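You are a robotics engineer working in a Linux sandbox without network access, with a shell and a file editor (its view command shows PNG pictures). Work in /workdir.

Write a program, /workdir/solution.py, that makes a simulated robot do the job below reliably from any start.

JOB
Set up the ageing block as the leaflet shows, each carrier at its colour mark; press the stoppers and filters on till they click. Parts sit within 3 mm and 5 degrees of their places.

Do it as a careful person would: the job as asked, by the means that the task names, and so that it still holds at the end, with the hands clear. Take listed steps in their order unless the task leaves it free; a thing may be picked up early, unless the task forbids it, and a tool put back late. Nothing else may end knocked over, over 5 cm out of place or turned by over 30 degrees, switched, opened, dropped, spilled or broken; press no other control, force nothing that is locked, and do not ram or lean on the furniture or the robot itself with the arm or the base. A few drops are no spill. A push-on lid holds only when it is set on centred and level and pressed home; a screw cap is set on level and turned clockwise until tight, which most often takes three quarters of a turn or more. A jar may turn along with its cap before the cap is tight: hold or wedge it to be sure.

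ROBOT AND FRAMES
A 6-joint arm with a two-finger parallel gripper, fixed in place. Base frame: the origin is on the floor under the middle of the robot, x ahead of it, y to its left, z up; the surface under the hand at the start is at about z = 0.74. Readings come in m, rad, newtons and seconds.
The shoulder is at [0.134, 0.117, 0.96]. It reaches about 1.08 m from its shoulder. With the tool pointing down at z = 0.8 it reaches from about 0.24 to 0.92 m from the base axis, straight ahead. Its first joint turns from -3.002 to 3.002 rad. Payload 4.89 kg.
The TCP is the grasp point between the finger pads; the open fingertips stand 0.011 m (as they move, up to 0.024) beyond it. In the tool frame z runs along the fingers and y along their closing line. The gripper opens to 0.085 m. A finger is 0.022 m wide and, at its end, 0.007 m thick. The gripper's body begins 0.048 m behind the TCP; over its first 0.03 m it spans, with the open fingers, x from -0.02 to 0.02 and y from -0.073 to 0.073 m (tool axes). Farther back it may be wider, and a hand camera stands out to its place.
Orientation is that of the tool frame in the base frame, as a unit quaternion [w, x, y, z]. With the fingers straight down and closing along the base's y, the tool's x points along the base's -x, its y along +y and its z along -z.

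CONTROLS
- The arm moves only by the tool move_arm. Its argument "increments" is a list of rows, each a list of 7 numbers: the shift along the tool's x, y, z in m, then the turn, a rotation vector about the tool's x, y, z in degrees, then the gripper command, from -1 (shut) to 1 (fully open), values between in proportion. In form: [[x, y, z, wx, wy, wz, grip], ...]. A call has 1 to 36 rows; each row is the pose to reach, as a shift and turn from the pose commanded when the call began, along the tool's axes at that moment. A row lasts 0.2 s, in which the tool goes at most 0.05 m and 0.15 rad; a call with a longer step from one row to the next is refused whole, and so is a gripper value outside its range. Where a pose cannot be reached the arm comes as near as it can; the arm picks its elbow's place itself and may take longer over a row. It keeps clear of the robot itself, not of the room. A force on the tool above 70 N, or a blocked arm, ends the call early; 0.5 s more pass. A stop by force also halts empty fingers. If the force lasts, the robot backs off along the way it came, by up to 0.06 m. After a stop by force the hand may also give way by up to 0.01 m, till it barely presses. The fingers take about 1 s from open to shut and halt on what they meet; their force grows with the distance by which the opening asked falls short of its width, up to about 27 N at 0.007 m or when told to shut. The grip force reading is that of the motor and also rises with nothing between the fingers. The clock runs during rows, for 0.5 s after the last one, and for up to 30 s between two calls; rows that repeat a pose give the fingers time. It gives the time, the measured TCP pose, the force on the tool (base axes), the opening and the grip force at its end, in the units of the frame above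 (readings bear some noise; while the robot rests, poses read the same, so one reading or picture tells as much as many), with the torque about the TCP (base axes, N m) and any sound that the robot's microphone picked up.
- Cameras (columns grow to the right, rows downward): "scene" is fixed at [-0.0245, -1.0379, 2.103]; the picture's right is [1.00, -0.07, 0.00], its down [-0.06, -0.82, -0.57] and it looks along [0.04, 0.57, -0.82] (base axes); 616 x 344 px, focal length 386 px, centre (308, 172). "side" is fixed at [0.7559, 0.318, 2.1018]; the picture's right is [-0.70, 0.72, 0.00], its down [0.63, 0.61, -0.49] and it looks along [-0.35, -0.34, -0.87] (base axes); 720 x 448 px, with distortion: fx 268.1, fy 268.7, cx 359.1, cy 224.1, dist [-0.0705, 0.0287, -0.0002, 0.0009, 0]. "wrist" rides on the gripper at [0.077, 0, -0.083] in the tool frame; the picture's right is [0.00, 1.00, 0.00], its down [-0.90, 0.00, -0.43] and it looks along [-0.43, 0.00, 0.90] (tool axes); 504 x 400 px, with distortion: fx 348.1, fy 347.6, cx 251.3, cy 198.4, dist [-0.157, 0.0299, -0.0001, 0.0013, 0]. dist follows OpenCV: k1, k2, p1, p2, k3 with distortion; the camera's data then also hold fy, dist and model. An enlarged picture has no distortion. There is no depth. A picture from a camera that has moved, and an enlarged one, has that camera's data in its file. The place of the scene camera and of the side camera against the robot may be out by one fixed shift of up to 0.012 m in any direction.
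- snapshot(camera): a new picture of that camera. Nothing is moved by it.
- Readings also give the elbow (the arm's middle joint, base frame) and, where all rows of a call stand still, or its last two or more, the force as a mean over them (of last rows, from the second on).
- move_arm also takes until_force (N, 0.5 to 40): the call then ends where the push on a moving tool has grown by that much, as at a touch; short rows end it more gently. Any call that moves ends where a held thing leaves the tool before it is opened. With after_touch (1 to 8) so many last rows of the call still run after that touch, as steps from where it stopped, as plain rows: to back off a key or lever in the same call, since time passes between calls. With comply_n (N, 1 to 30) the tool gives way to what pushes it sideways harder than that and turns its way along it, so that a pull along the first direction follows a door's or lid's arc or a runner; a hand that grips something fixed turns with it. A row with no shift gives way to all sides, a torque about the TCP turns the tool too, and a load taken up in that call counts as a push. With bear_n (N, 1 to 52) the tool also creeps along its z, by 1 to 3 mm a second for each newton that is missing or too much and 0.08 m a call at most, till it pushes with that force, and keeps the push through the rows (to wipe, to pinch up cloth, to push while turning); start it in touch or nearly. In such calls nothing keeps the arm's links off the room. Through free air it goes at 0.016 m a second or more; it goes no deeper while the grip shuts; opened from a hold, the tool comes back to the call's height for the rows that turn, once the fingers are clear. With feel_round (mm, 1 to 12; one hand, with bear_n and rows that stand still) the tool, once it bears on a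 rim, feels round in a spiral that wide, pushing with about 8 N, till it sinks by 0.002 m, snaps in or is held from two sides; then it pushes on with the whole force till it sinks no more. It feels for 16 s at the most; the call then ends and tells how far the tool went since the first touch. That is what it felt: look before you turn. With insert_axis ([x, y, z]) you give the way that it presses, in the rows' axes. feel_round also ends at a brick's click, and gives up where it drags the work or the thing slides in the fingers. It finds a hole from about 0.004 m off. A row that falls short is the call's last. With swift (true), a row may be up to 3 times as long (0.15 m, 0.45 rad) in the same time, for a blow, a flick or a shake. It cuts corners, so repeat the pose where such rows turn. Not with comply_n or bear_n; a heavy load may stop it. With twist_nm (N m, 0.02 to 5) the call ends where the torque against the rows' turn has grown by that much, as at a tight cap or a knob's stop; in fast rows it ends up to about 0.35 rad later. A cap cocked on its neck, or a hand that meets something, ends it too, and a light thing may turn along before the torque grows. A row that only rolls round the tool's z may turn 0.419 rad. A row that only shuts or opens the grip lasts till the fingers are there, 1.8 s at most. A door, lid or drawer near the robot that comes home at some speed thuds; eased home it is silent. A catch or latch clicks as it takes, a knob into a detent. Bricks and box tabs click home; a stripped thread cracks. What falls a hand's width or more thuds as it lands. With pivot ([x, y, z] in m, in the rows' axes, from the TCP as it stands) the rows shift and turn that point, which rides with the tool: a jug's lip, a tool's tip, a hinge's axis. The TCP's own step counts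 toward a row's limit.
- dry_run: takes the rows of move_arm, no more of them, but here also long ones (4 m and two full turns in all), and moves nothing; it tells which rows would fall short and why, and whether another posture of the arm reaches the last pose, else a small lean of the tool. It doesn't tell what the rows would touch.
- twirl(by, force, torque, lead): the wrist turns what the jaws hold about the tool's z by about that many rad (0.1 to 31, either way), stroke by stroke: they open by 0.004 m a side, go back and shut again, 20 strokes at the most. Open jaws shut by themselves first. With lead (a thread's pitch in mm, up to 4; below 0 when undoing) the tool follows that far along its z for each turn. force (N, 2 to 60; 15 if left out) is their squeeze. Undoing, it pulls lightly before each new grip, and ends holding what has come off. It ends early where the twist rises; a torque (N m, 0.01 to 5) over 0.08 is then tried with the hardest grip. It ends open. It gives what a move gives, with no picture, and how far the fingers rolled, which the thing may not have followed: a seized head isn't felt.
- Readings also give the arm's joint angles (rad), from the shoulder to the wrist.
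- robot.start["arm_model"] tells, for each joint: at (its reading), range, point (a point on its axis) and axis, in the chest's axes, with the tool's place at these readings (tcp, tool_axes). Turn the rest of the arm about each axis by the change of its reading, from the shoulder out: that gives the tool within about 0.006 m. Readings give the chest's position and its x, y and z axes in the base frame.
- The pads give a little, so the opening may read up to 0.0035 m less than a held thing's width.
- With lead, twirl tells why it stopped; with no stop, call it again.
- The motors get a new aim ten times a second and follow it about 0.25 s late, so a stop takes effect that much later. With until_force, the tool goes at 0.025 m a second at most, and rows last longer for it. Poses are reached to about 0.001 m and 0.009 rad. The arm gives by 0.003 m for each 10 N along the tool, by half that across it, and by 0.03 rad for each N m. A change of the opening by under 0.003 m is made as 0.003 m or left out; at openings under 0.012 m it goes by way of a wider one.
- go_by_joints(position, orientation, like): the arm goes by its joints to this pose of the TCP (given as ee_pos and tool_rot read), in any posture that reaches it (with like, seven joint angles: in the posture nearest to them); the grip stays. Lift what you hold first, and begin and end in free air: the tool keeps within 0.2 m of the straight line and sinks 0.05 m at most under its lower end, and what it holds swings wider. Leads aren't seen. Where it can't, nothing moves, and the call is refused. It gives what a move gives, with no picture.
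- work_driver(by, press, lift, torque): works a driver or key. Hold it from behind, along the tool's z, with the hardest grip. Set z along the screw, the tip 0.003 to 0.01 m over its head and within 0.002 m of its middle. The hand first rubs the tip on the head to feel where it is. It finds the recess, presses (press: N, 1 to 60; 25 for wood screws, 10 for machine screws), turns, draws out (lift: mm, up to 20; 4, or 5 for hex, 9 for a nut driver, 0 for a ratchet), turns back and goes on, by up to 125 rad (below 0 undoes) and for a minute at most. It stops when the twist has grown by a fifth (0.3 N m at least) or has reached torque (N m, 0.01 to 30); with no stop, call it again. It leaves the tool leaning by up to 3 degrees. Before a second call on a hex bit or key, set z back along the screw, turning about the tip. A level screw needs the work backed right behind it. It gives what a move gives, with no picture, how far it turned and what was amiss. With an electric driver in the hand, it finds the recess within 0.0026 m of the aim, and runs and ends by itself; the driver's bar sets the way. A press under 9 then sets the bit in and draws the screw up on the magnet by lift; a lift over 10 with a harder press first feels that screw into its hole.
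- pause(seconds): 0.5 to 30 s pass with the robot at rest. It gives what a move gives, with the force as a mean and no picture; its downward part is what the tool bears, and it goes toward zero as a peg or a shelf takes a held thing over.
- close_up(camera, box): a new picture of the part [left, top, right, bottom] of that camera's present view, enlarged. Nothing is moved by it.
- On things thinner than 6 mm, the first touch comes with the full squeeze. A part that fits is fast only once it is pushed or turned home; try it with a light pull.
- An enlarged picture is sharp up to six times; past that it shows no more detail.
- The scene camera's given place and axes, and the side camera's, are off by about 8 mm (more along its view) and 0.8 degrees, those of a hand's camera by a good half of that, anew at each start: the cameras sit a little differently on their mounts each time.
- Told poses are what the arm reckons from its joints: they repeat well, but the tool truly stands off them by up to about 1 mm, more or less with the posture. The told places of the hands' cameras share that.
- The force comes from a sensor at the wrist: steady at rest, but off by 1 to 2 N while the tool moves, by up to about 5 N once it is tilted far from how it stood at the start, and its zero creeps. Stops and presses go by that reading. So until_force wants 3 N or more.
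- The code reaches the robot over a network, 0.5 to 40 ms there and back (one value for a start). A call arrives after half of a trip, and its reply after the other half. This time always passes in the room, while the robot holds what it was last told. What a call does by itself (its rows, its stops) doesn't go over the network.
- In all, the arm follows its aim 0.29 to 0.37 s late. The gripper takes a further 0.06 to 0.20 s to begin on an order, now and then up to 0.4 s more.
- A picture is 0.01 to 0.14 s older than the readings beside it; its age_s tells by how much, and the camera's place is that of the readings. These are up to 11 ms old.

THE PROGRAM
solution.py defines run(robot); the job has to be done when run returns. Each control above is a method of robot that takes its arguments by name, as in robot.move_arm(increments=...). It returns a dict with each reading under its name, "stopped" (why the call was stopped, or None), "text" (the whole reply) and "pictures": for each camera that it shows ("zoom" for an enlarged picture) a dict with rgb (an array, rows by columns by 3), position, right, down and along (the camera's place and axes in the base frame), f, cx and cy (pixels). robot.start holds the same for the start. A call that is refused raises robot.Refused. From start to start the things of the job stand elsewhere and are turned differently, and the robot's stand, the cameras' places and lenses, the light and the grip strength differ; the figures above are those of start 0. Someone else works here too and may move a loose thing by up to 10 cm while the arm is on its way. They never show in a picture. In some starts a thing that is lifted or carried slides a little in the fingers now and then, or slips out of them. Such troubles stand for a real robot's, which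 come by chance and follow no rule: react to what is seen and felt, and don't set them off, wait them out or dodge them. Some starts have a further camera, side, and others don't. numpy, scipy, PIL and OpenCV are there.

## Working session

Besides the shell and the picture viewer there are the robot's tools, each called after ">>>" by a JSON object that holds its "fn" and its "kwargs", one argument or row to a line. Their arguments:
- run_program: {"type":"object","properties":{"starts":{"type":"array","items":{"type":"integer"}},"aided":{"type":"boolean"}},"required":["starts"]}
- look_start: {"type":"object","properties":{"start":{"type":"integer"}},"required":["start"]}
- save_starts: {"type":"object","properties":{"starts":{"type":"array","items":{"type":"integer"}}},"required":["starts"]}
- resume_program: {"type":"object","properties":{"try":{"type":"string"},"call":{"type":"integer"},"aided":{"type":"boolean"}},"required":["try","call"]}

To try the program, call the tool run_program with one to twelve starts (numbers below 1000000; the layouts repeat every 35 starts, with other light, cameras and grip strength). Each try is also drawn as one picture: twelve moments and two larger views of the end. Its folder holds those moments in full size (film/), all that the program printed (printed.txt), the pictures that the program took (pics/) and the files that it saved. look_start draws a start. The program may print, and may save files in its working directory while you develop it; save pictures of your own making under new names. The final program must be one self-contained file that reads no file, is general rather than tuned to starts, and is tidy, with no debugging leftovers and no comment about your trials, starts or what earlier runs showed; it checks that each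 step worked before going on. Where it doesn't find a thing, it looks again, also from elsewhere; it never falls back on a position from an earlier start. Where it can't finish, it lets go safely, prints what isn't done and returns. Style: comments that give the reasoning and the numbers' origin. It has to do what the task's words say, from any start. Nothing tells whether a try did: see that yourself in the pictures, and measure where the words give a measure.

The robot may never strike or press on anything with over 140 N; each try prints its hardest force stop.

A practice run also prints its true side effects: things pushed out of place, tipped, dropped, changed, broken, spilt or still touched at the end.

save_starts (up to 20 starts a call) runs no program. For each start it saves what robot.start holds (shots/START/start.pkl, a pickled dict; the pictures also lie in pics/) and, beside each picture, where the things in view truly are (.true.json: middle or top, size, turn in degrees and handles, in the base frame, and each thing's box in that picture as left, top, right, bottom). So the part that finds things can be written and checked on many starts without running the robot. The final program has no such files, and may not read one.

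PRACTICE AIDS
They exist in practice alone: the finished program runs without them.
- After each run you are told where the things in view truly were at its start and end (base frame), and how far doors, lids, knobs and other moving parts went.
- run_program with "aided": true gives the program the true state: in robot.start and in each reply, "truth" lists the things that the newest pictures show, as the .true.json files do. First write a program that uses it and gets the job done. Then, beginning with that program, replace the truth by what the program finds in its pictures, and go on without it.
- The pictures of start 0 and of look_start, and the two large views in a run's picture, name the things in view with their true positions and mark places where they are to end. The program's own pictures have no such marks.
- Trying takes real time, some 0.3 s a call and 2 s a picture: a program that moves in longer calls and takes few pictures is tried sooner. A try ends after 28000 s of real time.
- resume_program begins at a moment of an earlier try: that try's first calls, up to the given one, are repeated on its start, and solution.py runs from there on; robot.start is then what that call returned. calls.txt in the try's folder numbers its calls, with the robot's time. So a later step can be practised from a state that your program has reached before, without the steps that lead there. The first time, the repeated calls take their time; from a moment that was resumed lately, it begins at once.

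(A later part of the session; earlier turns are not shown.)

```bash
cd /workdir && cat src/d_shapes.py src/e_world.py
```

```text
# ---------------------------------------------------------------- the things' shapes
# All sizes were measured on enlarged pictures of the parts.

class Fixture:
    """The block or a board: boxes to keep clear of, and the outline of its level top."""

    def __init__(self, name, top, boxes, holes):
        self.name, self.top, self.holes = name, top, np.array(holes)
        self.boxes = [np.array(box) for box in boxes]
        (x0, y0, _), (x1, y1, _) = self.boxes[0]
        self.points, self.tangents = joined(
            [rectangle(x0, x1, y0, y1, 0, 0.005)]
            + [circle((x, 0, 0), radius, max(int(2200 * radius), 12)) for x, radius in holes])
        # Every edge that it has, as lines of points.
        self.lines = [circle((x, 0, 0), radius, 24)[0][np.arange(25) % 24] for x, radius in holes]
        for box in self.boxes:
            corners = grid(*box.T)
            self.lines += [corners[[a, b]] for a, b in itertools.combinations(range(8), 2) if a ^ b in (1, 2, 4)]

    def outline(self, pose):
        return pose(self.points), self.tangents @ pose.axes.T, np.ones(len(self.points), bool)


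# A fixture's origin is the middle of its top, x along its holes, with the small hole at +x.
BLOCK = Fixture("ageing block", 0.797,
                [((-0.115, -0.03, -0.057), (0.115, 0.03, 0)), ((-0.13, -0.055, -0.057), (0.13, 0.055, -0.045))],
                [(-0.082, 0.0168), (-0.022, 0.0168), (0.038, 0.0168), (0.090, 0.0031)])
TUBE_BOARD = Fixture("tube board", 0.778,
                     [((-0.1, -0.025, -0.03), (0.1, 0.025, 0)), ((-0.105, -0.13, -0.038), (0.105, 0.04, -0.03))],
                     [(-0.07, 0.017), (0.0, 0.017), (0.07, 0.017)])
CARRIER_BOARD = Fixture("carrier board", 0.778,
                        [((-0.125, -0.02, -0.03), (0.125, 0.02, 0)), ((-0.13, -0.13, -0.038), (0.13, 0.04, -0.03))],
                        [(-0.10, 0.0125), (-0.03, 0.0125), (0.04, 0.0125), (0.105, 0.0031)])
BOARD = 0.008


class Kind:
    """A part that is round about its z axis; z points up when it sits in the block.

    solids: stacked cylinders (from z, to z, radius). rims: circles that show (z, radius).
    rests: how it can rest on a level top (tilt in degrees, height of its middle).
    leans: the same where one end is on something else.
    handles: the heights on its axis at which the fingers may take it, the best first.
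    seat: how high its middle sits over the block's top. sink: how far it slides in to get there.
    sure: the least score of match() in close views that shows it to be there.
    soft: a hard grip would squash it."""

    def __init__(self, name, solids, rims, rests=(), handles=(), seat=0.0, sink=0.0, sure=0.0,
                 leans=(), cone=None, plates=None, coloured=None, soft=False, glass=False, clicks=False):
        self.name, self.solids, self.rests, self.leans, self.handles = name, np.array(solids), rests, list(leans), handles
        self.seat, self.sink, self.sure, self.soft, self.glass, self.clicks = seat, sink, sure, soft, glass, clicks
        self.half = self.solids[:, 1].max()
        self.radius = self.solids[:, 2].max()
        self.plates, self.circles = plates, rims
        self.rims = joined([circle(UP, 0, 0)] + [circle((0, 0, z), r, int(np.clip(2400 * r, 12, 36))) for z, r in rims])
        # The side lines, as height, radius and slope; where they lie depends on the line of sight.
        self.sides = np.array([(z, r, 0) for low, high, r in solids if high - low > 0.005
                               for z in span(low + 0.0015, high - 0.0015, max(0.002, (high - low) / 24))])
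        if cone is not None:
            (z, r), (dz, dr) = cone[0], np.subtract(cone[1], cone[0])
            self.sides = np.vstack([self.sides, [(z + k * dz, r + k * dr, dr / dz) for k in span(0.1, 0.9, 0.16)]])
        coloured = solids if coloured is None else coloured
        self.inner = np.vstack([circle((0, 0, z), 0.7 * r, 6)[0] for low, high, r in coloured
                                for z in span(low + 0.0015, high - 0.0015, 0.012)])
        self.outer = np.vstack([circle((0, 0, z), r + 0.005, 12)[0] for low, high, r in coloured
                                for z in span(low, high, 0.012)]
                               + [circle((0, 0, z), r, 6)[0] for low, high, r in coloured for z in (low - 0.005, high + 0.005)])

    def outline(self, pose, camera):
        """Points and tangents of the edges, and which of them the part leaves in sight."""
        eye = pose.inverse()(camera)
        toward, far = np.arctan2(eye[1], eye[0]), np.hypot(eye[0], eye[1])
        # The rims are turned toward the camera, so that the part's own spin doesn't count.
        spin = np.column_stack([level(toward), level(toward + np.pi / 2), UP])
        curves = [(self.rims[0] @ spin.T, self.rims[1] @ spin.T)]
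        z, r, slope = self.sides.T
        for sign in (-1, 1):
            out = level(toward + sign * np.arccos(np.clip((r + slope * (eye[2] - z)) / max(far, 1e-6), -1, 1)))
            curves.append((r[:, None] * out + z[:, None] * UP, unit(UP + slope[:, None] * out)))
        if self.plates is not None:
            curves.append(self.plates.edges(eye))
        points, tangents = joined(curves)
        seen = ~self.hides(points, eye)
        if self.plates is not None:
            seen &= ~self.plates.hides(points, eye)
        if self.glass:
            # A tube's two ends show through the glass; the far side of its band only from above.
            seen |= (np.abs(points[:, 2]) > self.half - 0.001) | (unit(eye - self.half * UP)[2] > 0.6)
        # An edge that runs along the line of sight shows no direction.
        seen &= np.abs((unit(eye - points) * tangents).sum(1)) < 0.985
        return pose(points), tangents @ pose.axes.T, seen

    def surround(self, pose, camera):
        """Points inside the part's coloured stretches, and points that show just beside them."""
        eye = pose.inverse()(camera)
        beside = ~self.hides(self.outer + 0.2 * unit(self.outer - eye), eye, -0.0025)
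        return pose(self.inner), pose(self.outer[beside])

    def hides(self, points, eye, inset=0.0003):
        """Whether the lines from points to eye (both in the part's frame) pass through the part."""
        way = eye - points
        rise = np.where(np.abs(way[:, 2]) < 1e-9, 1e-9, way[:, 2])
        closest = -(points[:, :2] * way[:, :2]).sum(1) / np.maximum((way[:, :2] ** 2).sum(1), 1e-12)
        hidden = np.zeros(len(points), bool)
        for low, high, radius in self.solids:
            a, b = (low + inset - points[:, 2]) / rise, (high - inset - points[:, 2]) / rise
            first, last = np.maximum(np.minimum(a, b), 0), np.minimum(np.maximum(a, b), 1)
            at = np.clip(closest, first, last)
            hidden |= (first < last) & (norm(points[:, :2] + at[:, None] * way[:, :2]) < radius - inset)
        return hidden

    def spheres(self):
        """Centres and radii of spheres that about fill the part."""
        return np.array([(0, 0, z, r) for low, high, r in self.solids
                         for z in span(min(low + r, (low + high) / 2), max(high - r, (low + high) / 2), 0.012)])


class Specimens:
    """The two dumb-bell strips on a carrier, down to their necks; they are 0.002 m thick."""

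    SIDE, HEIGHTS, HALF_WIDTHS = 0.007, (-0.039, -0.0205, -0.0105, 0.0035), (0.003, 0.003, 0.007, 0.007)

    def __init__(self, step):
        half = list(zip(self.HALF_WIDTHS, self.HEIGHTS))
        line = [(-x, z) for x, z in half] + half[::-1]
        self.points, self.tangents = joined([polyline([(x, y, z) for x, z in line], step) for y in (-self.SIDE, self.SIDE)])

    def edges(self, eye):
        """Points and tangents of their outlines: where a narrow face shows, that is its far edge."""
        way, across = eye - self.points, np.array([0, 1.0, 0])
        shows = np.sign((np.cross(self.tangents, across) * way).sum(1))
        return self.points - 0.001 * np.outer(np.sign(way[:, 1]) * shows, across), self.tangents

    def hides(self, points, eye):
        way, hidden = eye - points, np.zeros(len(points), bool)
        for y in (-self.SIDE, self.SIDE):
            share = (y - points[:, 1]) / np.where(np.abs(way[:, 1]) < 1e-9, 1e-9, way[:, 1])
            x, _, z = (points + share[:, None] * way).T
            hidden |= ((share > 0) & (np.abs(y - points[:, 1]) > 0.002)
                       & (np.abs(x) < np.interp(z, self.HEIGHTS, self.HALF_WIDTHS, right=0)))
        return hidden


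THERMOMETER = Kind("thermometer",
                   solids=[(-0.0435, -0.0405, 0.001), (-0.0405, 0.0315, 0.002), (0.0315, 0.0435, 0.0145)],
                   rims=[(-0.0435, 0.0007), (0.0315, 0.0141), (0.0433, 0.0138)], cone=[(-0.0435, 0.0007), (-0.0405, 0.002)],
                   rests=[(81, 0.009)], leans=[(75, 0.005), (87, 0.0125)], handles=[0.0375, 0.012],
                   seat=-0.001, sink=0.045, sure=0.39)
TUBE = Kind("tube", solids=[(-0.055, 0.055, 0.016)],
            rims=[(-0.0545, 0.0156), (0.046, 0.0161), (0.051, 0.0161), (0.0552, 0.016)],
            rests=[(0, 0.055), (90, 0.016)], leans=[(40, 0.052), (52, 0.046), (64, 0.038), (77, 0.028)],
            handles=[0.040, 0.022, 0.0, -0.022, -0.040], seat=0.010, sink=0.045, sure=0.68, glass=True)
CARRIER = Kind("carrier", solids=[(-0.075, -0.072, 0.012), (-0.072, 0.075, 0.004)],
               rims=[(-0.072, 0.012), (0.047, 0.004), (0.061, 0.004), (0.0753, 0.003)],
               rests=[(0, 0.075), (93, 0.009)], handles=[0.060, 0.045], seat=0.034, sink=0.107, sure=0.62,
               plates=Specimens(0.0025), coloured=[(-0.035, 0.003, 0.009), (0.047, 0.061, 0.004)])
# The stretches of a carrier that show above its stopper, and through the tube below it.
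WAIST = Kind("specimens", solids=[(-0.030, 0.014, 0.004)], rims=[], plates=Specimens(0.0012))
STEM = Kind("stem", solids=[(0.046, 0.075, 0.004)], rims=CARRIER.circles[1:])
STOPPER = Kind("stopper", solids=[(-0.014, 0.0, 0.0128), (0.0, 0.014, 0.018)],
               rims=[(-0.014, 0.0046), (-0.0118, 0.0126), (0.0, 0.018), (0.014, 0.018), (0.014, 0.0046)],
               rests=[(0, 0.014), (70, 0.016), (90, 0.018), (180, 0.014)], handles=[0.007],
               seat=0.066, sink=0.057, sure=0.72, soft=True, clicks=True)
FILTER = Kind("filter", solids=[(-0.012, 0.002, 0.008), (0.002, 0.012, 0.012)],
              rims=[(-0.012, 0.0045), (-0.012, 0.0079), (0.0022, 0.0119), (0.0118, 0.0118), (0.0126, 0.0096)],
              rests=[(0, 0.012), (74, 0.011), (90, 0.012), (180, 0.012)], handles=[0.007],
              seat=0.109, sink=0.013, sure=0.9, clicks=True)


def tilted(tilt, yaw):
    """Axes whose z leans by tilt (degrees) toward yaw (rad)."""
    return turn(yaw * UP) @ turn([0, np.radians(tilt), 0])


class Part:
    """A loose part; its pose is None while it is held or lost."""

    def __init__(self, kind, pose=None):
        self.kind, self.pose = kind, pose
        self.hue, self.placed = None, False

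    def __str__(self):
        return self.kind.name

    def gaps(self, points):
        """About how far the points are from the part."""
        spheres = self.kind.spheres()
        return (norm(points[:, None] - self.pose(spheres[:, :3])) - spheres[:, 3]).min(1)


class Socket:
    """A hole in the block, the hue of its mark and the parts that sit there, by kind."""

    def __init__(self, name, x):
        self.name, self.x = name, x
        self.hue, self.parts = None, {}

    def seat(self, block, kind):
        return Pose(block([self.x, 0, kind.seat]), block.axes)

# ---------------------------------------------------------------- room to move

@functools.lru_cache(64)
def hand_spheres(opening):
    """Spheres (centre in the tool frame, radius) that cover the hand; the fingers come first."""
    half, tip = opening / 2, tip_depth(opening)
    finger = [(x, half + y, tip, 0.0) for x in (-0.0105, 0.0105) for y in (0.0, 0.007)]
    finger += [(x, half + r, tip - back, r) for x in (-0.007, 0.0, 0.007)
               for back, r in ((0.004, 0.004), (0.011, 0.004), (0.019, 0.005), (0.029, 0.006))]
    finger += [(x, half + 0.014, tip - 0.049, 0.014) for x in (-0.005, 0.005)]
    finger += [(0.0, y, z, 0.021) for y in (0.022, 0.043 + 0.11 * opening) for z in (-0.067, -0.087)]
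    body = [(0.0, 0.0, -0.068, 0.021)] + [(0.0, 0.0, z, 0.043) for z in span(-0.27, -0.105, 0.03)]
    body += [(0.083, 0.0, -0.095, 0.023), (0.055, 0.0, -0.11, 0.012)]
    body += [(-0.043, y, z, 0.017) for y in (-0.009, 0.009) for z in (-0.09, -0.11)]
    return np.array(finger + [(x, -y, z, r) for x, y, z, r in finger] + body)


FINGER_SPHERES = 44


def arm_spheres(q):
    """Centres and radii of spheres over the wrist and the forearm."""
    elbow, first, second, third = forward(q)[2]
    links = [(second, third, (-0.2, 0.2, 0.6), 0.045), (first, second, (-0.1, 0.3, 0.65), 0.048),
             (first, elbow, (0.12, 0.25, 0.4, 0.6), 0.045)]
    return (np.stack([a + (b - a) * share for a, b, shares, _ in links for share in shares], -2),
            np.array([radius for _, _, shares, radius in links for _ in shares]))


class World:
    """What is known to stand on the bench."""

    CELL = 0.008

    def __init__(self):
        self.fixtures, self.parts = {}, []
        self.cloud, self.clutter, self.bench_colour = None, None, None
        self.corner = np.array([-0.4, -1.4, BENCH])
        # How far the hand may be planned into the clutter's outline.
        self.brush = 0.0

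    def move_block(self, pose):
        """What sits in the block goes along with it."""
        step = pose * self.fixtures.get(BLOCK, pose).inverse()
        self.fixtures[BLOCK] = pose
        for part in self.parts:
            if part.placed:
                part.pose = step * part.pose

    def solids(self, skip=(), boards=True):
        """Each solid's pose and half sizes: three for a box, radius and half height if round."""
        for fixture, pose in self.fixtures.items():
            for low, high in fixture.boxes[:2 if boards or fixture is BLOCK else 1]:
                yield Pose(pose((low + high) / 2), pose.axes), (high - low) / 2
        for part in self.parts:
            if part not in skip and part.pose is not None:
                for low, high, radius in part.kind.solids:
                    yield (Pose(part.pose((low + high) / 2 * UP), part.pose.axes),
                           np.array([radius, (high - low) / 2]))
                if part.kind.plates is not None:
                    yield Pose(part.pose(-0.035 * UP), part.pose.axes), np.array([0.011, 0.035])

    def gaps(self, points, skip=(), within=0.09, boards=True):
        """Distances from points to the nearest known thing, the bench top aside."""
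        flat = points.reshape(-1, 3)
        gap = np.full(len(flat), within)
        low, high = flat.min(0, initial=9) - within, flat.max(0, initial=-9) + within
        for pose, half in self.solids(skip, boards):
            if (pose.at + norm(half) < low).any() or (pose.at - norm(half) > high).any():
                continue
            near = np.flatnonzero((np.abs(flat - pose.at) < norm(half) + within).all(1))
            local = np.abs((flat[near] - pose.at) @ pose.axes)
            if len(half) == 2:
                local = np.stack([np.hypot(local[:, 0], local[:, 1]), local[:, 2]], 1)
            over = local - half
            gap[near] = np.minimum(gap[near], norm(np.maximum(over, 0)) + np.minimum(over.max(1), 0))
        return gap.reshape(points.shape[:-1])

    def clutter_gaps(self, points):
        """Distances from points to whatever else the stereo pictures showed."""
        if self.clutter is None:
            return np.ones(points.shape[:-1])
        cells = (points.reshape(-1, 3) - self.corner) / self.CELL - 0.5
        return ndimage.map_coordinates(self.clutter, cells.T, order=1, mode="nearest").reshape(points.shape[:-1])

    def set_clutter(self, points):
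        """Takes all beneath these points as solid."""
        shape = (225, 350, 70)
        cells = np.floor((points - self.corner) / self.CELL).astype(int)
        cells = cells[((cells >= 0) & (cells < shape)).all(1)]
        top = np.full(shape[:2], -1)
        np.maximum.at(top, (cells[:, 0], cells[:, 1]), cells[:, 2])
        # Plain faces give no points, and the fingers hide the tops of tall things: gaps of
        # 0.04 m are closed, and of 0.13 m between what stands over 0.16 m high.
        top = np.maximum(ndimage.grey_closing(top, size=5), ndimage.grey_closing(np.where(top > 20, top, -1), size=17))
        free = np.arange(shape[2]) > top[..., None]
        self.clutter = None
        if not free.all():
            self.clutter = ((ndimage.distance_transform_edt(free) - 0.5) * self.CELL).astype(np.float32)

    def room(self, q, opening, skip=(), load=None):
        """The least clearance of the fingers and of the rest of the robot at joint angles q (n, 6).

        load: spheres of a held part, in the tool frame; they count with the rest."""
        at, axes, _ = forward(q)
        spheres = hand_spheres(opening) if load is None else np.vstack([hand_spheres(opening), load])
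        links, link_radii = arm_spheres(q)
        centres = np.concatenate([at[:, None] + spheres[:, :3] @ axes.transpose(0, 2, 1), links], 1)
        radii = np.concatenate([spheres[:, 3], link_radii])
        gap = np.minimum(self.gaps(centres, skip, within=0.08), centres[..., 2] - BENCH) - radii
        other = self.clutter_gaps(centres) - radii + self.brush
        # The stereo points are only good to some 8 mm, so fingers may come that much nearer.
        return (np.minimum(gap, other + 0.008)[:, :FINGER_SPHERES].min(1),
                np.minimum(gap, other)[:, FINGER_SPHERES:].min(1))

    def in_sight(self, points, camera, skip=(), clutter=True):
        """Whether no known thing stands between each point and the camera (glass doesn't count)."""
        skip = list(skip) + [part for part in self.parts if part.kind.glass]
        steps = np.concatenate([span(0.004, 0.06, 0.004), span(0.066, 0.2, 0.007)])
        line = points[..., None, :] + steps[:, None] * unit(camera - points)[..., None, :]
        clear = self.gaps(line, skip, within=0.002).min(-1) > 0
        # Clutter is mapped coarsely, so only what lies well inside it counts as hidden.
        return clear & (self.clutter_gaps(line[..., 6::2, :]).min(-1) > -0.003) if clutter else clear

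    def loose(self):
        """The parts whose places are known and that don't sit in the block yet."""
        return [part for part in self.parts if part.pose is not None and not part.placed]

    def strike_out(self, picture):
        """Takes the fixtures' edges out of a picture, so that no part is fitted to them."""
        picture.strike_out([pose(line) for fixture, pose in self.fixtures.items() for line in fixture.lines])
        return picture

    def taken(self, part, pose):
        """Whether the part at this pose would run through another one."""
        others = World()
        others.parts = [other for other in self.parts if other is not part and not other.placed]
        return others.gaps(pose(part.kind.spheres()[:, :3])).min() < 0.001

    def floors(self, place):
        """The heights on which something at this place may rest."""
        low = float(self.floor(place))
        return sorted({low, max(low, float(self.floor(place, 0)))})

    def floor(self, points, box=1):
        """The height under each point of the bench or a fixture's base (box 1) or top (box 0)."""
        height = np.full(np.shape(points)[:-1], BENCH)
        for fixture, pose in self.fixtures.items():
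            low, high = fixture.boxes[box]
            local = pose.inverse()(points)[..., :2]
            height = np.where(((local > low[:2]) & (local < high[:2])).all(-1), fixture.top + high[2], height)
        return height
```

```bash
cd /workdir && cat src/f_motion.py src/i_grips.py
```

```text
# ---------------------------------------------------------------- moving and looking

class Trouble(Exception):
    """A step that didn't work and may be tried again."""


OPEN = 0.085
# Moves across the bench pass above this height: the finished block's filters reach 0.92.
CRUISE = 0.95
# The wrist camera in the tool frame, and its lean toward the fingers (from the robot's data).
LENS, LENS_LEAN = np.array([0.077, 0.0, -0.083]), 25.5
# What is looked at is put this many degrees above the picture's middle, clear of the fingers.
AIM_HIGH = 9.5
# How much a turn of each joint counts in choosing among poses.
EFFORT = np.array([1, 1, 0.7, 0.4, 0.4, 0.3])


def hand_axes(yaw, lean):
    """Fingers down, leaning by lean (degrees) toward yaw (rad), the camera on the other side."""
    lean = np.radians(lean)
    z = np.sin(lean)[..., None] * level(yaw) - np.cos(lean)[..., None] * UP
    return frame(z, level(yaw + np.pi / 2))


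def bearing(point):
    return np.arctan2(point[1] - SHOULDER[1], point[0] - SHOULDER[0])


class Arm:
    def __init__(self, robot, world):
        self.robot, self.world = robot, world
        self.reading = robot.start
        self.eye, self.lens = np.zeros(6), None
        self.asked = OPEN
        self.held, self.hold, self.grip = None, None, None
        self.clicked = False

    @property
    def pose(self):
        w, x, y, z = self.reading["tool_rot"]
        return Pose(self.reading["ee_pos"], Rotation.from_quat([x, y, z, w]).as_matrix())

    @property
    def joints(self):
        return np.delete(self.reading["joint angles"], 2)

    @property
    def opening(self):
        return self.reading["opening"]

    @property
    def force(self):
        return np.array(self.reading["contact_force"])

    def load(self):
        """Spheres over the held part, in the tool frame."""
        if self.held is None:
            return None
        spheres = self.held.kind.spheres()
        return np.column_stack([self.hold(spheres[:, :3]), spheres[:, 3]])

    def rows(self, poses, rest=1, **options):
        """One call of move_arm through these poses, reckoned from the present reading."""
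        back = self.pose.inverse()
        grip = 2 * self.asked / OPEN - 1
        steps = [back * pose for pose in poses]
        rows = [[*map(float, step.at), *map(float, np.degrees(rotvec(step.axes))), float(grip)] for step in steps]
        try:
            self.reading = self.robot.move_arm(increments=rows + rows[-1:] * rest, **options)
        except self.robot.Refused as refusal:
            raise Trouble(f"a move was refused ({refusal})")
        self.clicked |= any(word in str(self.reading.get("heard")) for word in ("snap", "click"))
        return self.reading["stopped"]

    def follow(self, poses, **options):
        """Goes through poses in calls of at most 34 rows and well under half a turn."""
        while poses:
            turned = [norm(rotvec(self.pose.axes.T @ pose.axes)) > 2.6 for pose in poses[:34]]
            count = max(turned.index(True), 1) if any(turned) else 34
            # Each call begins from a reading, which may be a little off the last row.
            first = self.between(self.pose, poses[0], 0.049, 0.147)
            if self.rows(first + poses[1:count], **options):
                return self.reading["stopped"]
            poses = poses[count:]
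        return None

    @staticmethod
    def between(start, goal, step=0.04, swing=0.12):
        shift, spin = goal.at - start.at, rotvec(goal.axes @ start.axes.T)
        count = int(np.ceil(max(norm(shift) / step, norm(spin) / swing, 1e-6)))
        return [start.nudged(np.concatenate([shift, spin]) * k / count) for k in range(1, count + 1)]

    def line(self, goal, step=0.03, **options):
        """Goes straight to goal; tells why it stopped short, if it did."""
        return self.follow(self.between(self.pose, goal, step), **options)

    def settle(self, goal, within=0.0003):
        """Takes out what is left between the reading and goal."""
        for _ in range(3):
            if norm(goal.at - self.pose.at) < within and norm(rotvec(goal.axes @ self.pose.axes.T)) < 0.003:
                break
            self.line(goal)

    def set_fingers(self, opening):
        self.asked = float(np.clip(opening, 0, OPEN))
        self.rows([self.pose], rest=2)

    def lowest(self, q):
        at, axes, _ = forward(q)
        spheres = hand_spheres(round(self.opening, 3))
        spheres = spheres if self.held is None else np.vstack([spheres, self.load()])
        return (at[:, None, 2] + axes[:, 2] @ spheres[:, :3].T - spheres[:, 3]).min(1)

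    def clearance(self, q):
        return np.minimum(*self.world.room(q, round(self.opening, 3), (self.held,), self.load()))

    def raised(self, pose, height):
        """Joint angles for the pose lifted till the hand is above height, drawn in if out of reach."""
        q = inverse(pose.at, pose.axes)[0]
        lift = max(height - self.lowest(q[None])[0], 0)
        for back in span(0, 0.3, 0.02):
            q, fits = inverse(pose.at + lift * UP - back * level(bearing(pose.at)), pose.axes)
            if fits:
                break
        return q

    def route(self, goal):
        """Joint angles along a way to goal: direct if that is clear, else by way of greater heights."""
        start, end = inverse(self.pose.at, self.pose.axes)[0], inverse(goal.at, goal.axes)[0]
        ends = self.clearance(np.array([start, end]))
        best = None
        for height in (0.0, CRUISE, CRUISE + 0.06, CRUISE + 0.12, CRUISE + 0.2):
            corners = [start, self.raised(self.pose, height), self.raised(goal, height), end]
            legs = [a + (b - a) * span(0, 1, 0.015 / max(np.abs(b - a) @ [1, 1, 0.7, 0.3, 0.3, 0.15], 0.015))[1:, None]
                    for a, b in zip(corners, corners[1:])]
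            path = np.vstack(legs)
            at = forward(path)[0]
            # Near its ends the way can't have more room than they have.
            wanted = np.minimum(0.03, np.minimum(ends[0] - 0.003 + 0.1 * norm(at - at[0]),
                                                 ends[1] - 0.003 + 0.1 * norm(at - at[-1])))
            short = (wanted - self.clearance(path)).max()
            # Things may have been moved, so a long way across never runs low.
            if norm(at[0, :2] - at[-1, :2]) > 0.1 or np.abs(end - start)[5] > 0.8:
                short = max(short, CRUISE - 0.03 - self.lowest(legs[1]).min())
            if best is None or short < best[0]:
                best = short, path
            if short <= 0:
                break
        if best[0] > 0.02:
            raise Trouble("there is no clear way for the arm")
        return best[1]

    def travel(self, goal):
        """Goes to goal through free air."""
        at, axes, _ = forward(self.route(goal))
        path, poses = [Pose(a, b) for a, b in zip(at, axes)] + [goal], [self.pose]
        for here, then in zip(path, path[1:]):
            if norm(then.at - poses[-1].at) > 0.045 or norm(rotvec(then.axes @ poses[-1].axes.T)) > 0.135:
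                poses.append(here)
        stopped = self.follow(poses[1:] + [goal])
        if stopped:
            raise Trouble(f"the arm was stopped on its way ({stopped})")

    def snapshot(self):
        self.lens = self.robot.snapshot(camera="wrist")["pictures"]["wrist"]
        return Picture(self.lens, self.pose, self.opening, self.eye)

    def close_up(self, points, margin):
        """An enlarged picture of these points with margin (m) around them."""
        lens, tool = self.lens, self.pose
        size = np.array(lens["rgb"].shape[1::-1])
        camera = Pose(tool(LENS), tool.axes @ turn([0, -np.radians(LENS_LEAN), 0]) @ turn(np.pi / 2 * UP))
        local = (camera * Pose(self.eye[:3], turn(self.eye[3:]))).inverse()(np.reshape(points, (-1, 3)))
        depth = np.maximum(local[:, 2:], 0.03)
        plane = np.clip(np.vstack([(local[:, :2] + sign * margin) / depth for sign in (-1, 1)]), -1, 1)
        pixels = plane * (1 + lens["dist"][0] * (plane ** 2).sum(1, keepdims=True)) * lens["f"] + (lens["cx"], lens["cy"])
        # Past six times an enlargement shows no more.
        half = size / 2 * np.clip((np.ptp(pixels, axis=0) / size).max(), 1 / 6, 1)
        middle = np.clip((pixels.min(0) + pixels.max(0)) / 2, half, size - half)
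        box = [int(round(v)) for v in (*(middle - half), *(middle + half))]
        return Picture(self.robot.close_up(camera="wrist", box=box)["pictures"]["zoom"], tool, self.opening, self.eye)

    def viewpoints(self, target, distances, slants=(15, 27, 39, 51, 62), yaws=span(-100, 100, 20)):
        """Free poses that look at target: (tool pose, direction of sight) for each."""
        distance, slant, yaw = grid(distances, slants, yaws).T
        yaw = bearing(target) + np.radians(yaw)
        sight = hand_axes(yaw, slant)[..., 2]
        axes = hand_axes(yaw, slant + AIM_HIGH - LENS_LEAN)
        at = target - distance[:, None] * sight - axes @ LENS
        q, fits = inverse(at, axes)
        fits[fits] = (self.clearance(q[fits]) > 0.025) & (self.lowest(q[fits]) > 0.885)
        return [(Pose(a, b), s) for a, b, s in zip(at[fits], axes[fits], sight[fits])]

    def effort(self, pose):
        """How far the joints have to turn to get there."""
        return np.abs(inverse(pose.at, pose.axes)[0] - self.joints) @ EFFORT



# ---------------------------------------------------------------- how to take a part

class Grip:
    """One way to hold a part: its pose in the tool frame (hold), the width between the pads,
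    and how far the tool leans from the part's axis (None if it is held by its end faces)."""

    def __init__(self, hold, width, cost, lean=None):
        self.hold, self.width, self.cost, self.lean = hold, width, cost, lean
        # Leaning the camera's way, a part hides its own lower end and the place it is to go.
        self.seating_cost = np.inf if lean is None else cost + (lean / 40) ** 2 + max(lean - 15, 0) / 10


def side_grips(kind, handle):
    """Grips across the part, the tool leaning to its axis by any angle."""
    low, high, radius = next(solid for solid in kind.solids if solid[0] < handle < solid[1])
    tip, line = tip_depth(2 * radius), span(low, high, 0.0005) - handle
    short = high - low < 0.02
    for lean, x, back in grid(span(-150, 150, 7.5), (-0.008, -0.004, 0.0, 0.004, 0.008) if short else (0.0,),
                              (0.001, 0.0035, 0.006, 0.009, 0.013)):
        axis = np.array([np.sin(np.radians(lean)), 0, -np.cos(np.radians(lean))])
        anchor = np.array([x, 0, tip - back])
        # The pads touch along a line; the longer it is, the less the part can swing.
        touch = anchor + line[:, None] * axis
        depth = tip - touch[(np.abs(touch[:, 0]) < 0.010) & (touch[:, 2] < tip) & (touch[:, 2] > tip - 0.035), 2]
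        length = 0.0005 * len(depth)
        if length > 0.006:
            cost = 4 * max(1 - length / (0.010 if short else 0.020), 0) + 100 * abs(x) + 10 * (kind.handles[0] - handle)
            # With the line at the pads' very ends, a thick part would be squeezed out.
            cost += (radius > 0.01) * max(1 - depth.mean() / 0.005, 0)
            yield Grip(Pose(anchor - handle * axis, frame(axis, np.array([0, 1.0, 0]))), 2 * radius, cost, lean)


def face_grips(kind):
    """Grips on the end faces of a short part, or of the dial beside its stem."""
    low, high, backs = (-kind.half, kind.half, (0.004, 0.008)) if kind.half < 0.02 else (*kind.solids[-1, :2], (-0.004,))
    for sign, back in grid((-1, 1), backs):
        axis = np.array([0, sign, 0.0])
        at = (tip_depth(high - low) - back) * UP - (low + high) / 2 * axis
        yield Grip(Pose(at, frame(axis, np.array([1.0, 0, 0]))), high - low, 1.5)


@functools.cache
def grips(kind):
    """The grips in which only the pads meet the part."""
    ways = [grip for handle in kind.handles for grip in side_grips(kind, handle)]
    if kind not in (TUBE, CARRIER):
        ways += face_grips(kind)
    alone, fitting = World(), []
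    for grip in ways:
        alone.parts = [Part(kind, grip.hold)]
        spheres = hand_spheres(grip.width)
        gap = alone.gaps(spheres[:, :3]) - spheres[:, 3]
        if gap[:FINGER_SPHERES].min() > -0.0005 and gap[FINGER_SPHERES:].min() > 0.006:
            fitting.append(grip)
    return fitting


SPINS = np.radians(np.arange(0, 360, 7.5))
# How far each finger stands off a part before it shuts and after it opens.
GAPE = 0.007
# How high a held part waits over its hole; from there the camera sees the hole past it.
HOVER = 0.025


def crowding(fingers, rest):
    """The cost of little room. Fingers are placed to about 1 mm; the rest is roughly modelled."""
    return np.where((fingers < 0.0012) | (rest < 0.005), np.inf,
                    3 * np.maximum(1 - fingers / 0.007, 0) ** 2 + 4 * np.maximum(1 - rest / 0.025, 0) ** 2)


class Options:
    """The tool's poses for a part at one pose, by grip and by spin about the part's axis.

    The hand must also fit when raised by rise. Costs start as lower bounds from the arm's reach
    and the bench alone; weigh() adds the other things for the grips that matter."""

    def __init__(self, world, part, pose, rise, skip=(), only=None):
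        if part.kind is not CARRIER and abs(pose.axis[2]) < 0.99:
            # A round part may be taken as turned so that at spin 0 the fingers close level.
            pose = Pose(pose.at, frame(pose.axis, np.cross(UP, pose.axis)))
        self.world, self.pose, self.skip, self.grips = world, pose, (part, *skip), [only] if only else grips(part.kind)
        backs = [grip.hold.inverse() for grip in self.grips]
        spun = pose.axes @ turn(np.outer(SPINS, UP))
        self.at = pose.at + np.einsum("sij,gj->gsi", spun, [back.at for back in backs])
        self.axes = spun @ np.array([back.axes for back in backs])[:, None]
        tilt = angle(self.axes[..., 2], -UP)
        self.q, fits = inverse(self.at, self.axes)
        self.above, fits_above = inverse(self.at + rise * UP, self.axes)
        slack = np.minimum(self.q - JOINT_LOW, JOINT_HIGH - self.q).min(-1)
        self.ease = np.where(fits & fits_above & (tilt < 66), np.maximum(1 - slack / 0.2, 0)
                             + (tilt / 45) ** 2 + 0.1 * np.abs(self.q[..., 5]), np.inf)
        self.cost, self.weighed = self.ease.copy(), np.zeros(len(backs), bool)
        for g, grip in enumerate(self.grips):
            spheres = hand_spheres(grip.width)
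            height = self.at[g, :, 2:] + self.axes[g, :, 2] @ spheres[:, :3].T - spheres[:, 3] - BENCH
            self.cost[g] += crowding(height[:, :FINGER_SPHERES].min(1), height[:, FINGER_SPHERES:].min(1))

    def weigh(self, g):
        spins = np.flatnonzero(np.isfinite(self.cost[g]))
        if len(spins) and not self.weighed[g]:
            q, above, width = self.q[g, spins], self.above[g, spins], self.grips[g].width
            way = np.vstack([q + share * (above - q) for share in (0, 0.4, 1)])
            fingers, rest = (room.reshape(3, -1).min(0) for room in self.world.room(way, width + 2 * GAPE, self.skip))
            fingers = np.minimum(fingers, self.world.room(q, width, self.skip)[0])
            self.cost[g, spins] = self.ease[g, spins] + crowding(fingers, rest)
        self.weighed[g] = True

    def tool(self, g, spin):
        return Pose(self.at[g, spin], self.axes[g, spin])


class Plan:
    """Where the tool takes a part (pick) and where it lets go (drop), the part then being at goal."""

    def __init__(self, cost, grip=None, pick=None, drop=None, goal=None, seating=False):
        self.cost, self.grip, self.pick, self.drop, self.goal, self.seating = cost, grip, pick, drop, goal, seating


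def plan_move(start, goal, seating, limit=np.inf, keyed=False):
    """The cheapest pair of options with one grip. A keyed part may only end half a turn on."""
    own = np.array([grip.seating_cost if seating else grip.cost for grip in start.grips])
    bound, best = own + start.cost.min(1) + goal.cost.min(1), Plan(limit)
    barred = np.where(keyed & (np.abs(np.sin(SPINS[:, None] - SPINS)) > 0.01), np.inf, 0)
    for g in np.argsort(bound):
        if bound[g] >= best.cost:
            break
        start.weigh(g)
        if own[g] + start.cost[g].min() + goal.cost[g].min() < best.cost:
            goal.weigh(g)
            total = own[g] + start.cost[g][:, None] + goal.cost[g] + barred
            i, j = np.unravel_index(total.argmin(), total.shape)
            if total[i, j] < best.cost:
                best = Plan(total[i, j], start.grips[g], start.tool(g, i), goal.tool(g, j), goal.pose, seating)
    return best


def free_spots(world, part, away_from=None):
    """The roomiest level places among the fixtures, where there is sure to be bench."""
    corners = np.vstack([pose(grid(*fixture.boxes[1].T[:2], (0,))) for fixture, pose in world.fixtures.items()])[:, :2]
    hull = cv2.convexHull(corners.astype(np.float32))
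    spots = np.array([(x, y, BENCH) for x, y in grid(*[span(a, b, 0.015) for a, b in zip(corners.min(0), corners.max(0))])
                      if cv2.pointPolygonTest(hull, (x, y), True) > 0.025])
    spots[:, 2] = world.floor(spots)
    ring = min(part.kind.half + 0.005, 0.04) * level(np.radians(np.arange(0, 360, 30)))
    spots = spots[(world.floor(spots[:, None] + ring) == spots[:, 2:]).all(1)]
    over = spots + 0.03 * UP
    room = np.minimum(world.gaps(over, (part,), boards=False), world.clutter_gaps(over))
    merit = room - 0.3 * np.maximum(np.abs(norm(spots[:, :2] - SHOULDER[:2]) - 0.62) - 0.1, 0)
    if away_from is not None:
        merit -= np.maximum(0.3 - norm(spots - away_from), 0)
    chosen = []
    for k in np.argsort(-merit):
        if len(chosen) < 3 and all(norm(spots[k] - spot) > 0.06 for spot in chosen):
            chosen.append(spots[k])
    return chosen


def halts(world, part, most_tilt=100, away_from=None):
    """Free poses in which a part may be set down; a lying one with its top end about toward the robot."""
    spheres = part.kind.spheres()
    for spot in free_spots(world, part, away_from):
        for tilt, height in part.kind.rests:
            for off in () if tilt > most_tilt else (140, -140, 105, -105) if tilt % 180 else (0,):
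                pose = Pose(spot + height * UP, tilted(tilt, bearing(spot) + np.radians(off)))
                centres = pose(spheres[:, :3])
                room = np.minimum(world.gaps(centres, (part,), boards=False), world.clutter_gaps(centres))
                if (room - spheres[:, 3]).min() > 0.012 and world.floor(centres).max() <= spot[2]:
                    yield pose


def plan_seating(world, part, seat, skip=()):
    """Straight to the seat if that goes well enough; else to a free spot, to be taken anew."""
    start, end = Options(world, part, part.pose, 0.05, skip), Options(world, part, seat, part.kind.sink + HOVER)
    keyed = part.kind is CARRIER
    best = plan_move(start, end, True, keyed=keyed)
    # A halt on the way is worth about as much as a grip that leans by 60 degrees.
    detour = 3.5
    for halt in halts(world, part) if best.cost > detour + 2 else ():
        between = Options(world, part, halt, 0.05)
        first = plan_move(start, between, False, 2 * (best.cost - detour))
        if first.grip:
            then = plan_move(between, end, True, best.cost - detour - first.cost / 2, keyed)
            if then.grip:
                first.cost = detour + first.cost / 2 + then.cost
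                best = first
    return best
```

```bash
cd /workdir && cat src/l_job.py; cat dev.py
```

```text
# ---------------------------------------------------------------- the job

def candidates(world, kind, socket):
    """The loose parts that may go into this socket; a carrier has to have the hue of its mark."""
    return [part for part in world.loose() if part.kind is kind and (kind is not CARRIER or part.hue @ socket.hue > 0.7)]


def in_the_way(world, kind, seat):
    """The loose parts that lie where a part has to pass on its way to the seat."""
    way = seat(np.outer(span(-kind.half, kind.half + kind.sink, 0.005), UP))
    way = way[way[:, 2] > BLOCK.top - 0.005]
    return [part for part in world.loose() if part.gaps(way).min() < kind.radius]


def lift_for(world, part):
    """How far a part has to be lifted to be free: further if it is in a hole of the block."""
    local = world.fixtures[BLOCK].inverse()(part.pose.at)
    in_hole = np.hypot(local[0] - BLOCK.holes[:, 0], local[1]).min() < 0.012
    return max(0.05, in_hole * (part.kind.seat + part.kind.sink + HOVER - local[2]))


def plan_aside(world, part, away_from=None):
    """The cheapest way to take a part to a free place."""
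    start, best = Options(world, part, part.pose, 0.05), Plan(np.inf)
    for halt in halts(world, part, 180, away_from):
        plan = plan_move(start, Options(world, part, halt, 0.05), False, best.cost)
        best = plan if plan.grip else best
    return best


def neighbours_in_the_way(world, part, seat):
    """The fewest loose parts near this one without which it could be seated."""
    near = [other for other in world.loose() if other is not part and norm(other.pose.at - part.pose.at) < 0.25]
    if not (near and plan_seating(world, part, seat, near).grip):
        return []
    for other in sorted(near, key=lambda other: -norm(other.pose.at - part.pose.at)):
        rest = [one for one in near if one is not other]
        if rest and plan_seating(world, part, seat, rest).grip:
            near = rest
    return near


def plan_step(world, part, seat):
    """Which part to move and how, to get this part toward its seat (with seat None: out of the way).

    One that can't be seated from where it is goes to a roomier place, or its neighbours do. The
    clutter's outline is generous, so at last the hand may brush it; it comes in by feel."""
    for brush in (0.0, 0.008, 0.016):
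        world.brush = brush
        plan = plan_seating(world, part, seat) if seat else Plan(np.inf)
        moved, plan = part, plan if plan.grip else plan_aside(world, part)
        for other in neighbours_in_the_way(world, part, seat) if seat and not plan.grip else ():
            if not plan.grip:
                moved, plan = other, plan_aside(world, other, part.pose.at)
        if plan.grip:
            break
    world.brush = 0.0
    if not plan.grip:
        raise Trouble(f"there is no way to get hold of the {part}")
    return moved, plan


def advance(arm, kind, socket):
    """One move toward filling a socket with a part of this kind; tells whether one now sits there."""
    world = arm.world
    seat = socket.seat(world.fixtures[BLOCK], kind)
    parts = candidates(world, kind, socket)
    if not parts:
        raise Trouble(f"no {kind.name} for it is to be seen")
    # What lies over the socket goes first; then the easiest part, which makes room for the others.
    first = in_the_way(world, kind, seat) or parts
    part = min(first, key=lambda part: plan_seating(world, part, seat).cost) if len(first) > 1 else first[0]
    if not inspect(arm, part):
        look_round(arm)
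        return False
    part, plan = plan_step(world, part, seat if part in parts else None)
    note("plan", part, plan.cost, plan.seating, plan.grip.lean, angle(plan.pick.axis, -UP), angle(plan.drop.axis, -UP))
    take(arm, part, plan, lift_for(world, part))
    if not plan.seating:
        set_down(arm, plan.drop)
        if not inspect(arm, part):
            look_round(arm)
        return False
    seat_held(arm, socket)
    # What has clicked is fast: pulling at it would draw out what it sits on.
    part.placed = sits(arm, part, socket) or (kind.clicks and arm.clicked)
    if part.placed:
        socket.parts[kind] = part
    return part.placed


def recover(arm):
    """After a step went wrong: sets down what is still held and brings the hand up, open."""
    if holding(arm):
        put_aside(arm)
    arm.held = None
    arm.line(Pose(*forward(arm.raised(arm.pose, CRUISE))[:2]), until_force=15)


def fill(arm, kind, socket):
    """Tries till a part of this kind sits in the socket; tells whether it does."""
    troubles = 0
    for _ in range(12):
        try:
            if kind in socket.parts or advance(arm, kind, socket):
                # Whatever goes onto a carrier may have turned it.
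                if CARRIER in socket.parts and not true_up(arm, socket):
                    print(f"the carrier in {socket.name} may not face the front squarely")
                return True
        except Trouble as trouble:
            print(f"{kind.name} for {socket.name}: {trouble}")
            try:
                recover(arm)
                if troubles >= 4:
                    break
                # A lost part may lie anywhere; and at a second mishap the map itself may be at fault.
                if troubles or any(part.pose is None for part in arm.world.parts):
                    look_round(arm, troubles)
            except Trouble as trouble:
                print(f"while starting afresh: {trouble}")
            troubles += 1
    return kind in socket.parts


def set_up(arm, steps):
    """Finds everything, and works off the list of steps."""
    world = arm.world
    world.move_block(find_block(arm))
    # Till the camera is calibrated, a first survey only serves to keep the arm off tall things.
    world.cloud = stereo_cloud(survey(arm, bearing(world.fixtures[BLOCK].at)))
    map_clutter(world)
    block, pictures = calibrate(arm, world.fixtures[BLOCK])
    world.move_block(block)
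    pictures += look_round(arm)
    for _, socket in steps:
        # The marks are on the front of the block's base, in line with the bores.
        mark = grid(socket.x + span(-0.008, 0.008, 0.004), (-0.046, -0.043, -0.040), (-0.045,))
        socket.hue = hue(world, pictures, world.fixtures[BLOCK](mark))
    for kind, socket in list(steps):
        # A part can only go onto the one before it.
        if all(other is not socket for _, other in steps[:steps.index((kind, socket))]) and fill(arm, kind, socket):
            steps.remove((kind, socket))


def run(robot):
    world = World()
    arm = Arm(robot, world)
    *bores, hole = [Socket(name, x) for name, x in zip(("bore 1", "bore 2", "bore 3", "the small hole"), BLOCK.holes[:, 0])]
    # The leaflet's order.
    steps = [(THERMOMETER, hole)] + [(kind, bore) for kind in (TUBE, CARRIER, STOPPER, FILTER) for bore in bores]
    world.parts = [Part(kind) for kind, _ in steps]
    try:
        set_up(arm, steps)
        recover(arm)
    except Trouble as trouble:
        print(f"stopped: {trouble}")
    print("Not done: " + ", ".join(f"{kind.name} in {socket.name}" for kind, socket in steps) if steps else "All is set up.")
import glob,pickle,json,time,sys
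for _f in sorted(glob.glob('/workdir/src/*.py')): exec(compile(open(_f).read(),_f,'exec'))
np.set_printoptions(precision=4,suppress=True,linewidth=170)
def draw(pic,curves,sc=1,label=''):
    im=cv2.resize(pic.rgb[:,:,::-1].copy(),None,fx=sc,fy=sc,interpolation=cv2.INTER_CUBIC)
    for pts,col in curves:
        for u in pic.project(np.reshape(pts,(-1,3))):
            u=(u+0.5)*sc-0.5
            if np.abs(u).max()<5000: cv2.circle(im,(int(round(u[0]*8)),int(round(u[1]*8))),6,col,-1,cv2.LINE_AA,3)
    if label: cv2.putText(im,label,(3,14),0,0.45,(0,255,255),1)
    return im
def mont(ims,cols,out='pics/m.png',sc=1):
    h=max(i.shape[0] for i in ims); w=max(i.shape[1] for i in ims); rows=(len(ims)+cols-1)//cols
    M=np.zeros((rows*h,cols*w,3),np.uint8)
    for k,i in enumerate(ims): M[k//cols*h:k//cols*h+i.shape[0],k%cols*w:k%cols*w+i.shape[1]]=i if i.ndim==3 else i[...,None]
    if sc!=1: M=cv2.resize(M,None,fx=sc,fy=sc,interpolation=cv2.INTER_AREA)
    cv2.imwrite(out,M)
NAMES={'ageing tube':TUBE,'bored stopper':STOPPER,'air filter':FILTER,'dial thermometer':THERMOMETER,'specimen carrier':CARRIER}
def mkpic(r,eye): return Picture(r['data'],Pose(r['at'],r['axes']),r['opening'],eye)
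def data(s):
    D=pickle.load(open(sorted(glob.glob(f'/workdir/runs/*_start{s}/data.pkl'))[-1],'rb'))
    for k in ('cal','far','near'): D[k]=[mkpic(r,D['eye']) for r in D[k]]
    D['close']=[(t,[mkpic(r,D['eye']) for r in p]) for t,p in D['close']]; D['block']=Pose(*D['block'])
    return D
def have(): return sorted({int(f.split('start')[1].split('/')[0]) for f in glob.glob('/workdir/runs/*/data.pkl')})
def tpose(t):
    "pose from truth (yaw convention: axis leans toward yaw-90?)"
    return Pose(t['centre'],tilted(t['tilt'],np.radians(t['yaw'])))
def topview(points,mid,truth=()):
    ch=Chart(SHOULDER+0.72*level(mid),mid,(1.0,1.5),0.003)
    im=np.zeros(ch.shape+(3,),np.uint8)
    p=points[np.argsort(points[:,2])]; c=np.round(ch.cells(p)).astype(int); ok=((c>=0)&(c<ch.shape)).all(1)
    col=cv2.applyColorMap(np.clip((p[ok,2]-0.74)/0.3*255,0,255).astype(np.uint8)[:,None],cv2.COLORMAP_TURBO)[:,0]
    im[c[ok,0],c[ok,1]]=col
    for t in truth:
        if t['name'] in NAMES: cv2.circle(im,tuple(np.round(ch.cells(np.array(t['centre']))).astype(int)[::-1].tolist()),7,(255,255,255),1)
    return np.ascontiguousarray(im[::-1,::-1])
import os
def true_parts(D):
    "Parts fitted from truth + close views"
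    out=[]
    for t,P in D['close']:
        k=NAMES[t['name']]; best=None
        for dy in ((0,) if t['tilt']<3 or t['tilt']>177 else (0,90,180,270)):
            p0=Pose(t['centre'],tilted(t['tilt'],np.radians(t['yaw']+dy)))
            x,dev,sh=fit_outline(lambda x,pic:k.outline(p0.nudged(x),pic.camera.at),[.003]*3+[.05]*3,P,(.003,.002,.001,.0006))
            if best is None or sh.sum()>best[0]: best=sh.sum(),p0.nudged(x)
        out.append((t['name'],best[1].at,best[1].axes,t['tilt']))
    return out
def cached(s):
    f=f'/workdir/cache/{s}.pkl'
    if not os.path.exists(f):
        os.makedirs('/workdir/cache',exist_ok=True)
        D=data(s); w=World(); w.fixtures[BLOCK]=D['block']; find_boards(w,D['far']+D['near'])
        pickle.dump(dict(fix={k.name:(p.at,p.axes) for k,p in w.fixtures.items()},cloud=stereo_cloud([D['far'],D['near']]).astype(np.float32),parts=true_parts(D)),open(f,'wb'))
    C=pickle.load(open(f,'rb')); w=World()
    for fx in (BLOCK,TUBE_BOARD,CARRIER_BOARD): w.fixtures[fx]=Pose(*C['fix'][fx.name])
    w.parts=[Part(NAMES[n],Pose(a,b)) for n,a,b,_ in C['parts']]
    return w,C['cloud'].astype(float)
def note(*a,**k): pass
def loadpic(r):
    p=Picture.__new__(Picture); p.rgb=r['rgb']; p.height,p.width=p.rgb.shape[:2]; p.f=r['f']; p.centre=r['centre']; p.camera=p.told=Pose(*r['cam']); p.fields={}
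    p.open=r['open'].copy() if r['open'].dtype==bool else np.unpackbits(r['open']).reshape(p.height,p.width).astype(bool)
    return p
def fake_arm(w,tool,opening=.085):
    a=Arm.__new__(Arm); a.world=w; a.eye=np.zeros(6); a.asked=opening; a.held=a.hold=a.grip=None
    q=inverse(tool.at,tool.axes)[0]; x,y,z,ww=Rotation.from_matrix(tool.axes).as_quat()
    a.reading={'ee_pos':tool.at,'tool_rot':[ww,x,y,z],'joint angles':np.insert(q,2,0),'opening':opening}
    return a
def runpic(d,n,eye,opening=.085):
    f=glob.glob(f'{d}/pics/{n:03d}_*.json')[0]; j=json.load(open(f)); j['rgb']=cv2.imread(f[:-5]+'.png')[:,:,::-1]
    cam=Pose(j['position'],np.column_stack([j['right'],j['down'],j['along']]))
    tool=cam*Pose(LENS,turn([0,-np.radians(LENS_LEAN),0])@turn(np.pi/2*UP)).inverse()
    return Picture(j,tool,opening,eye)
def wrist_numbers(d): return sorted(int(os.path.basename(f).split('_')[0]) for f in glob.glob(f'{d}/pics/*_wrist.png'))
import re
class Held:
    def __init__(s,r):
        s.pose=Pose(*r['tool']); s.hold=Pose(*r['hold']); s.opening=r['opening']; s.held=Part({k.name:k for k in NAMES.values()}[r['kind']]); s.grip=Grip(s.hold,r['width'],0)
def pairs(runs):
    "(dir, taken pkl, [held pkls])"
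    for d in sorted(d for r in runs for d in glob.glob(f'/workdir/runs/{r:03d}_start*')):
        cur=None
        for l in open(d+'/log.txt'):
            m=re.search(r'^\d+ (taken|held) .*\[n(\d+)\]',l)
            if m and os.path.exists(f'{d}/n{m[2]}.pkl'):
                r=pickle.load(open(f'{d}/n{m[2]}.pkl','rb')); r['n']=int(m[2])
                if m[1]=='taken': cur=r
                elif cur: yield d.split('/')[-1],cur,r; cur=None
```

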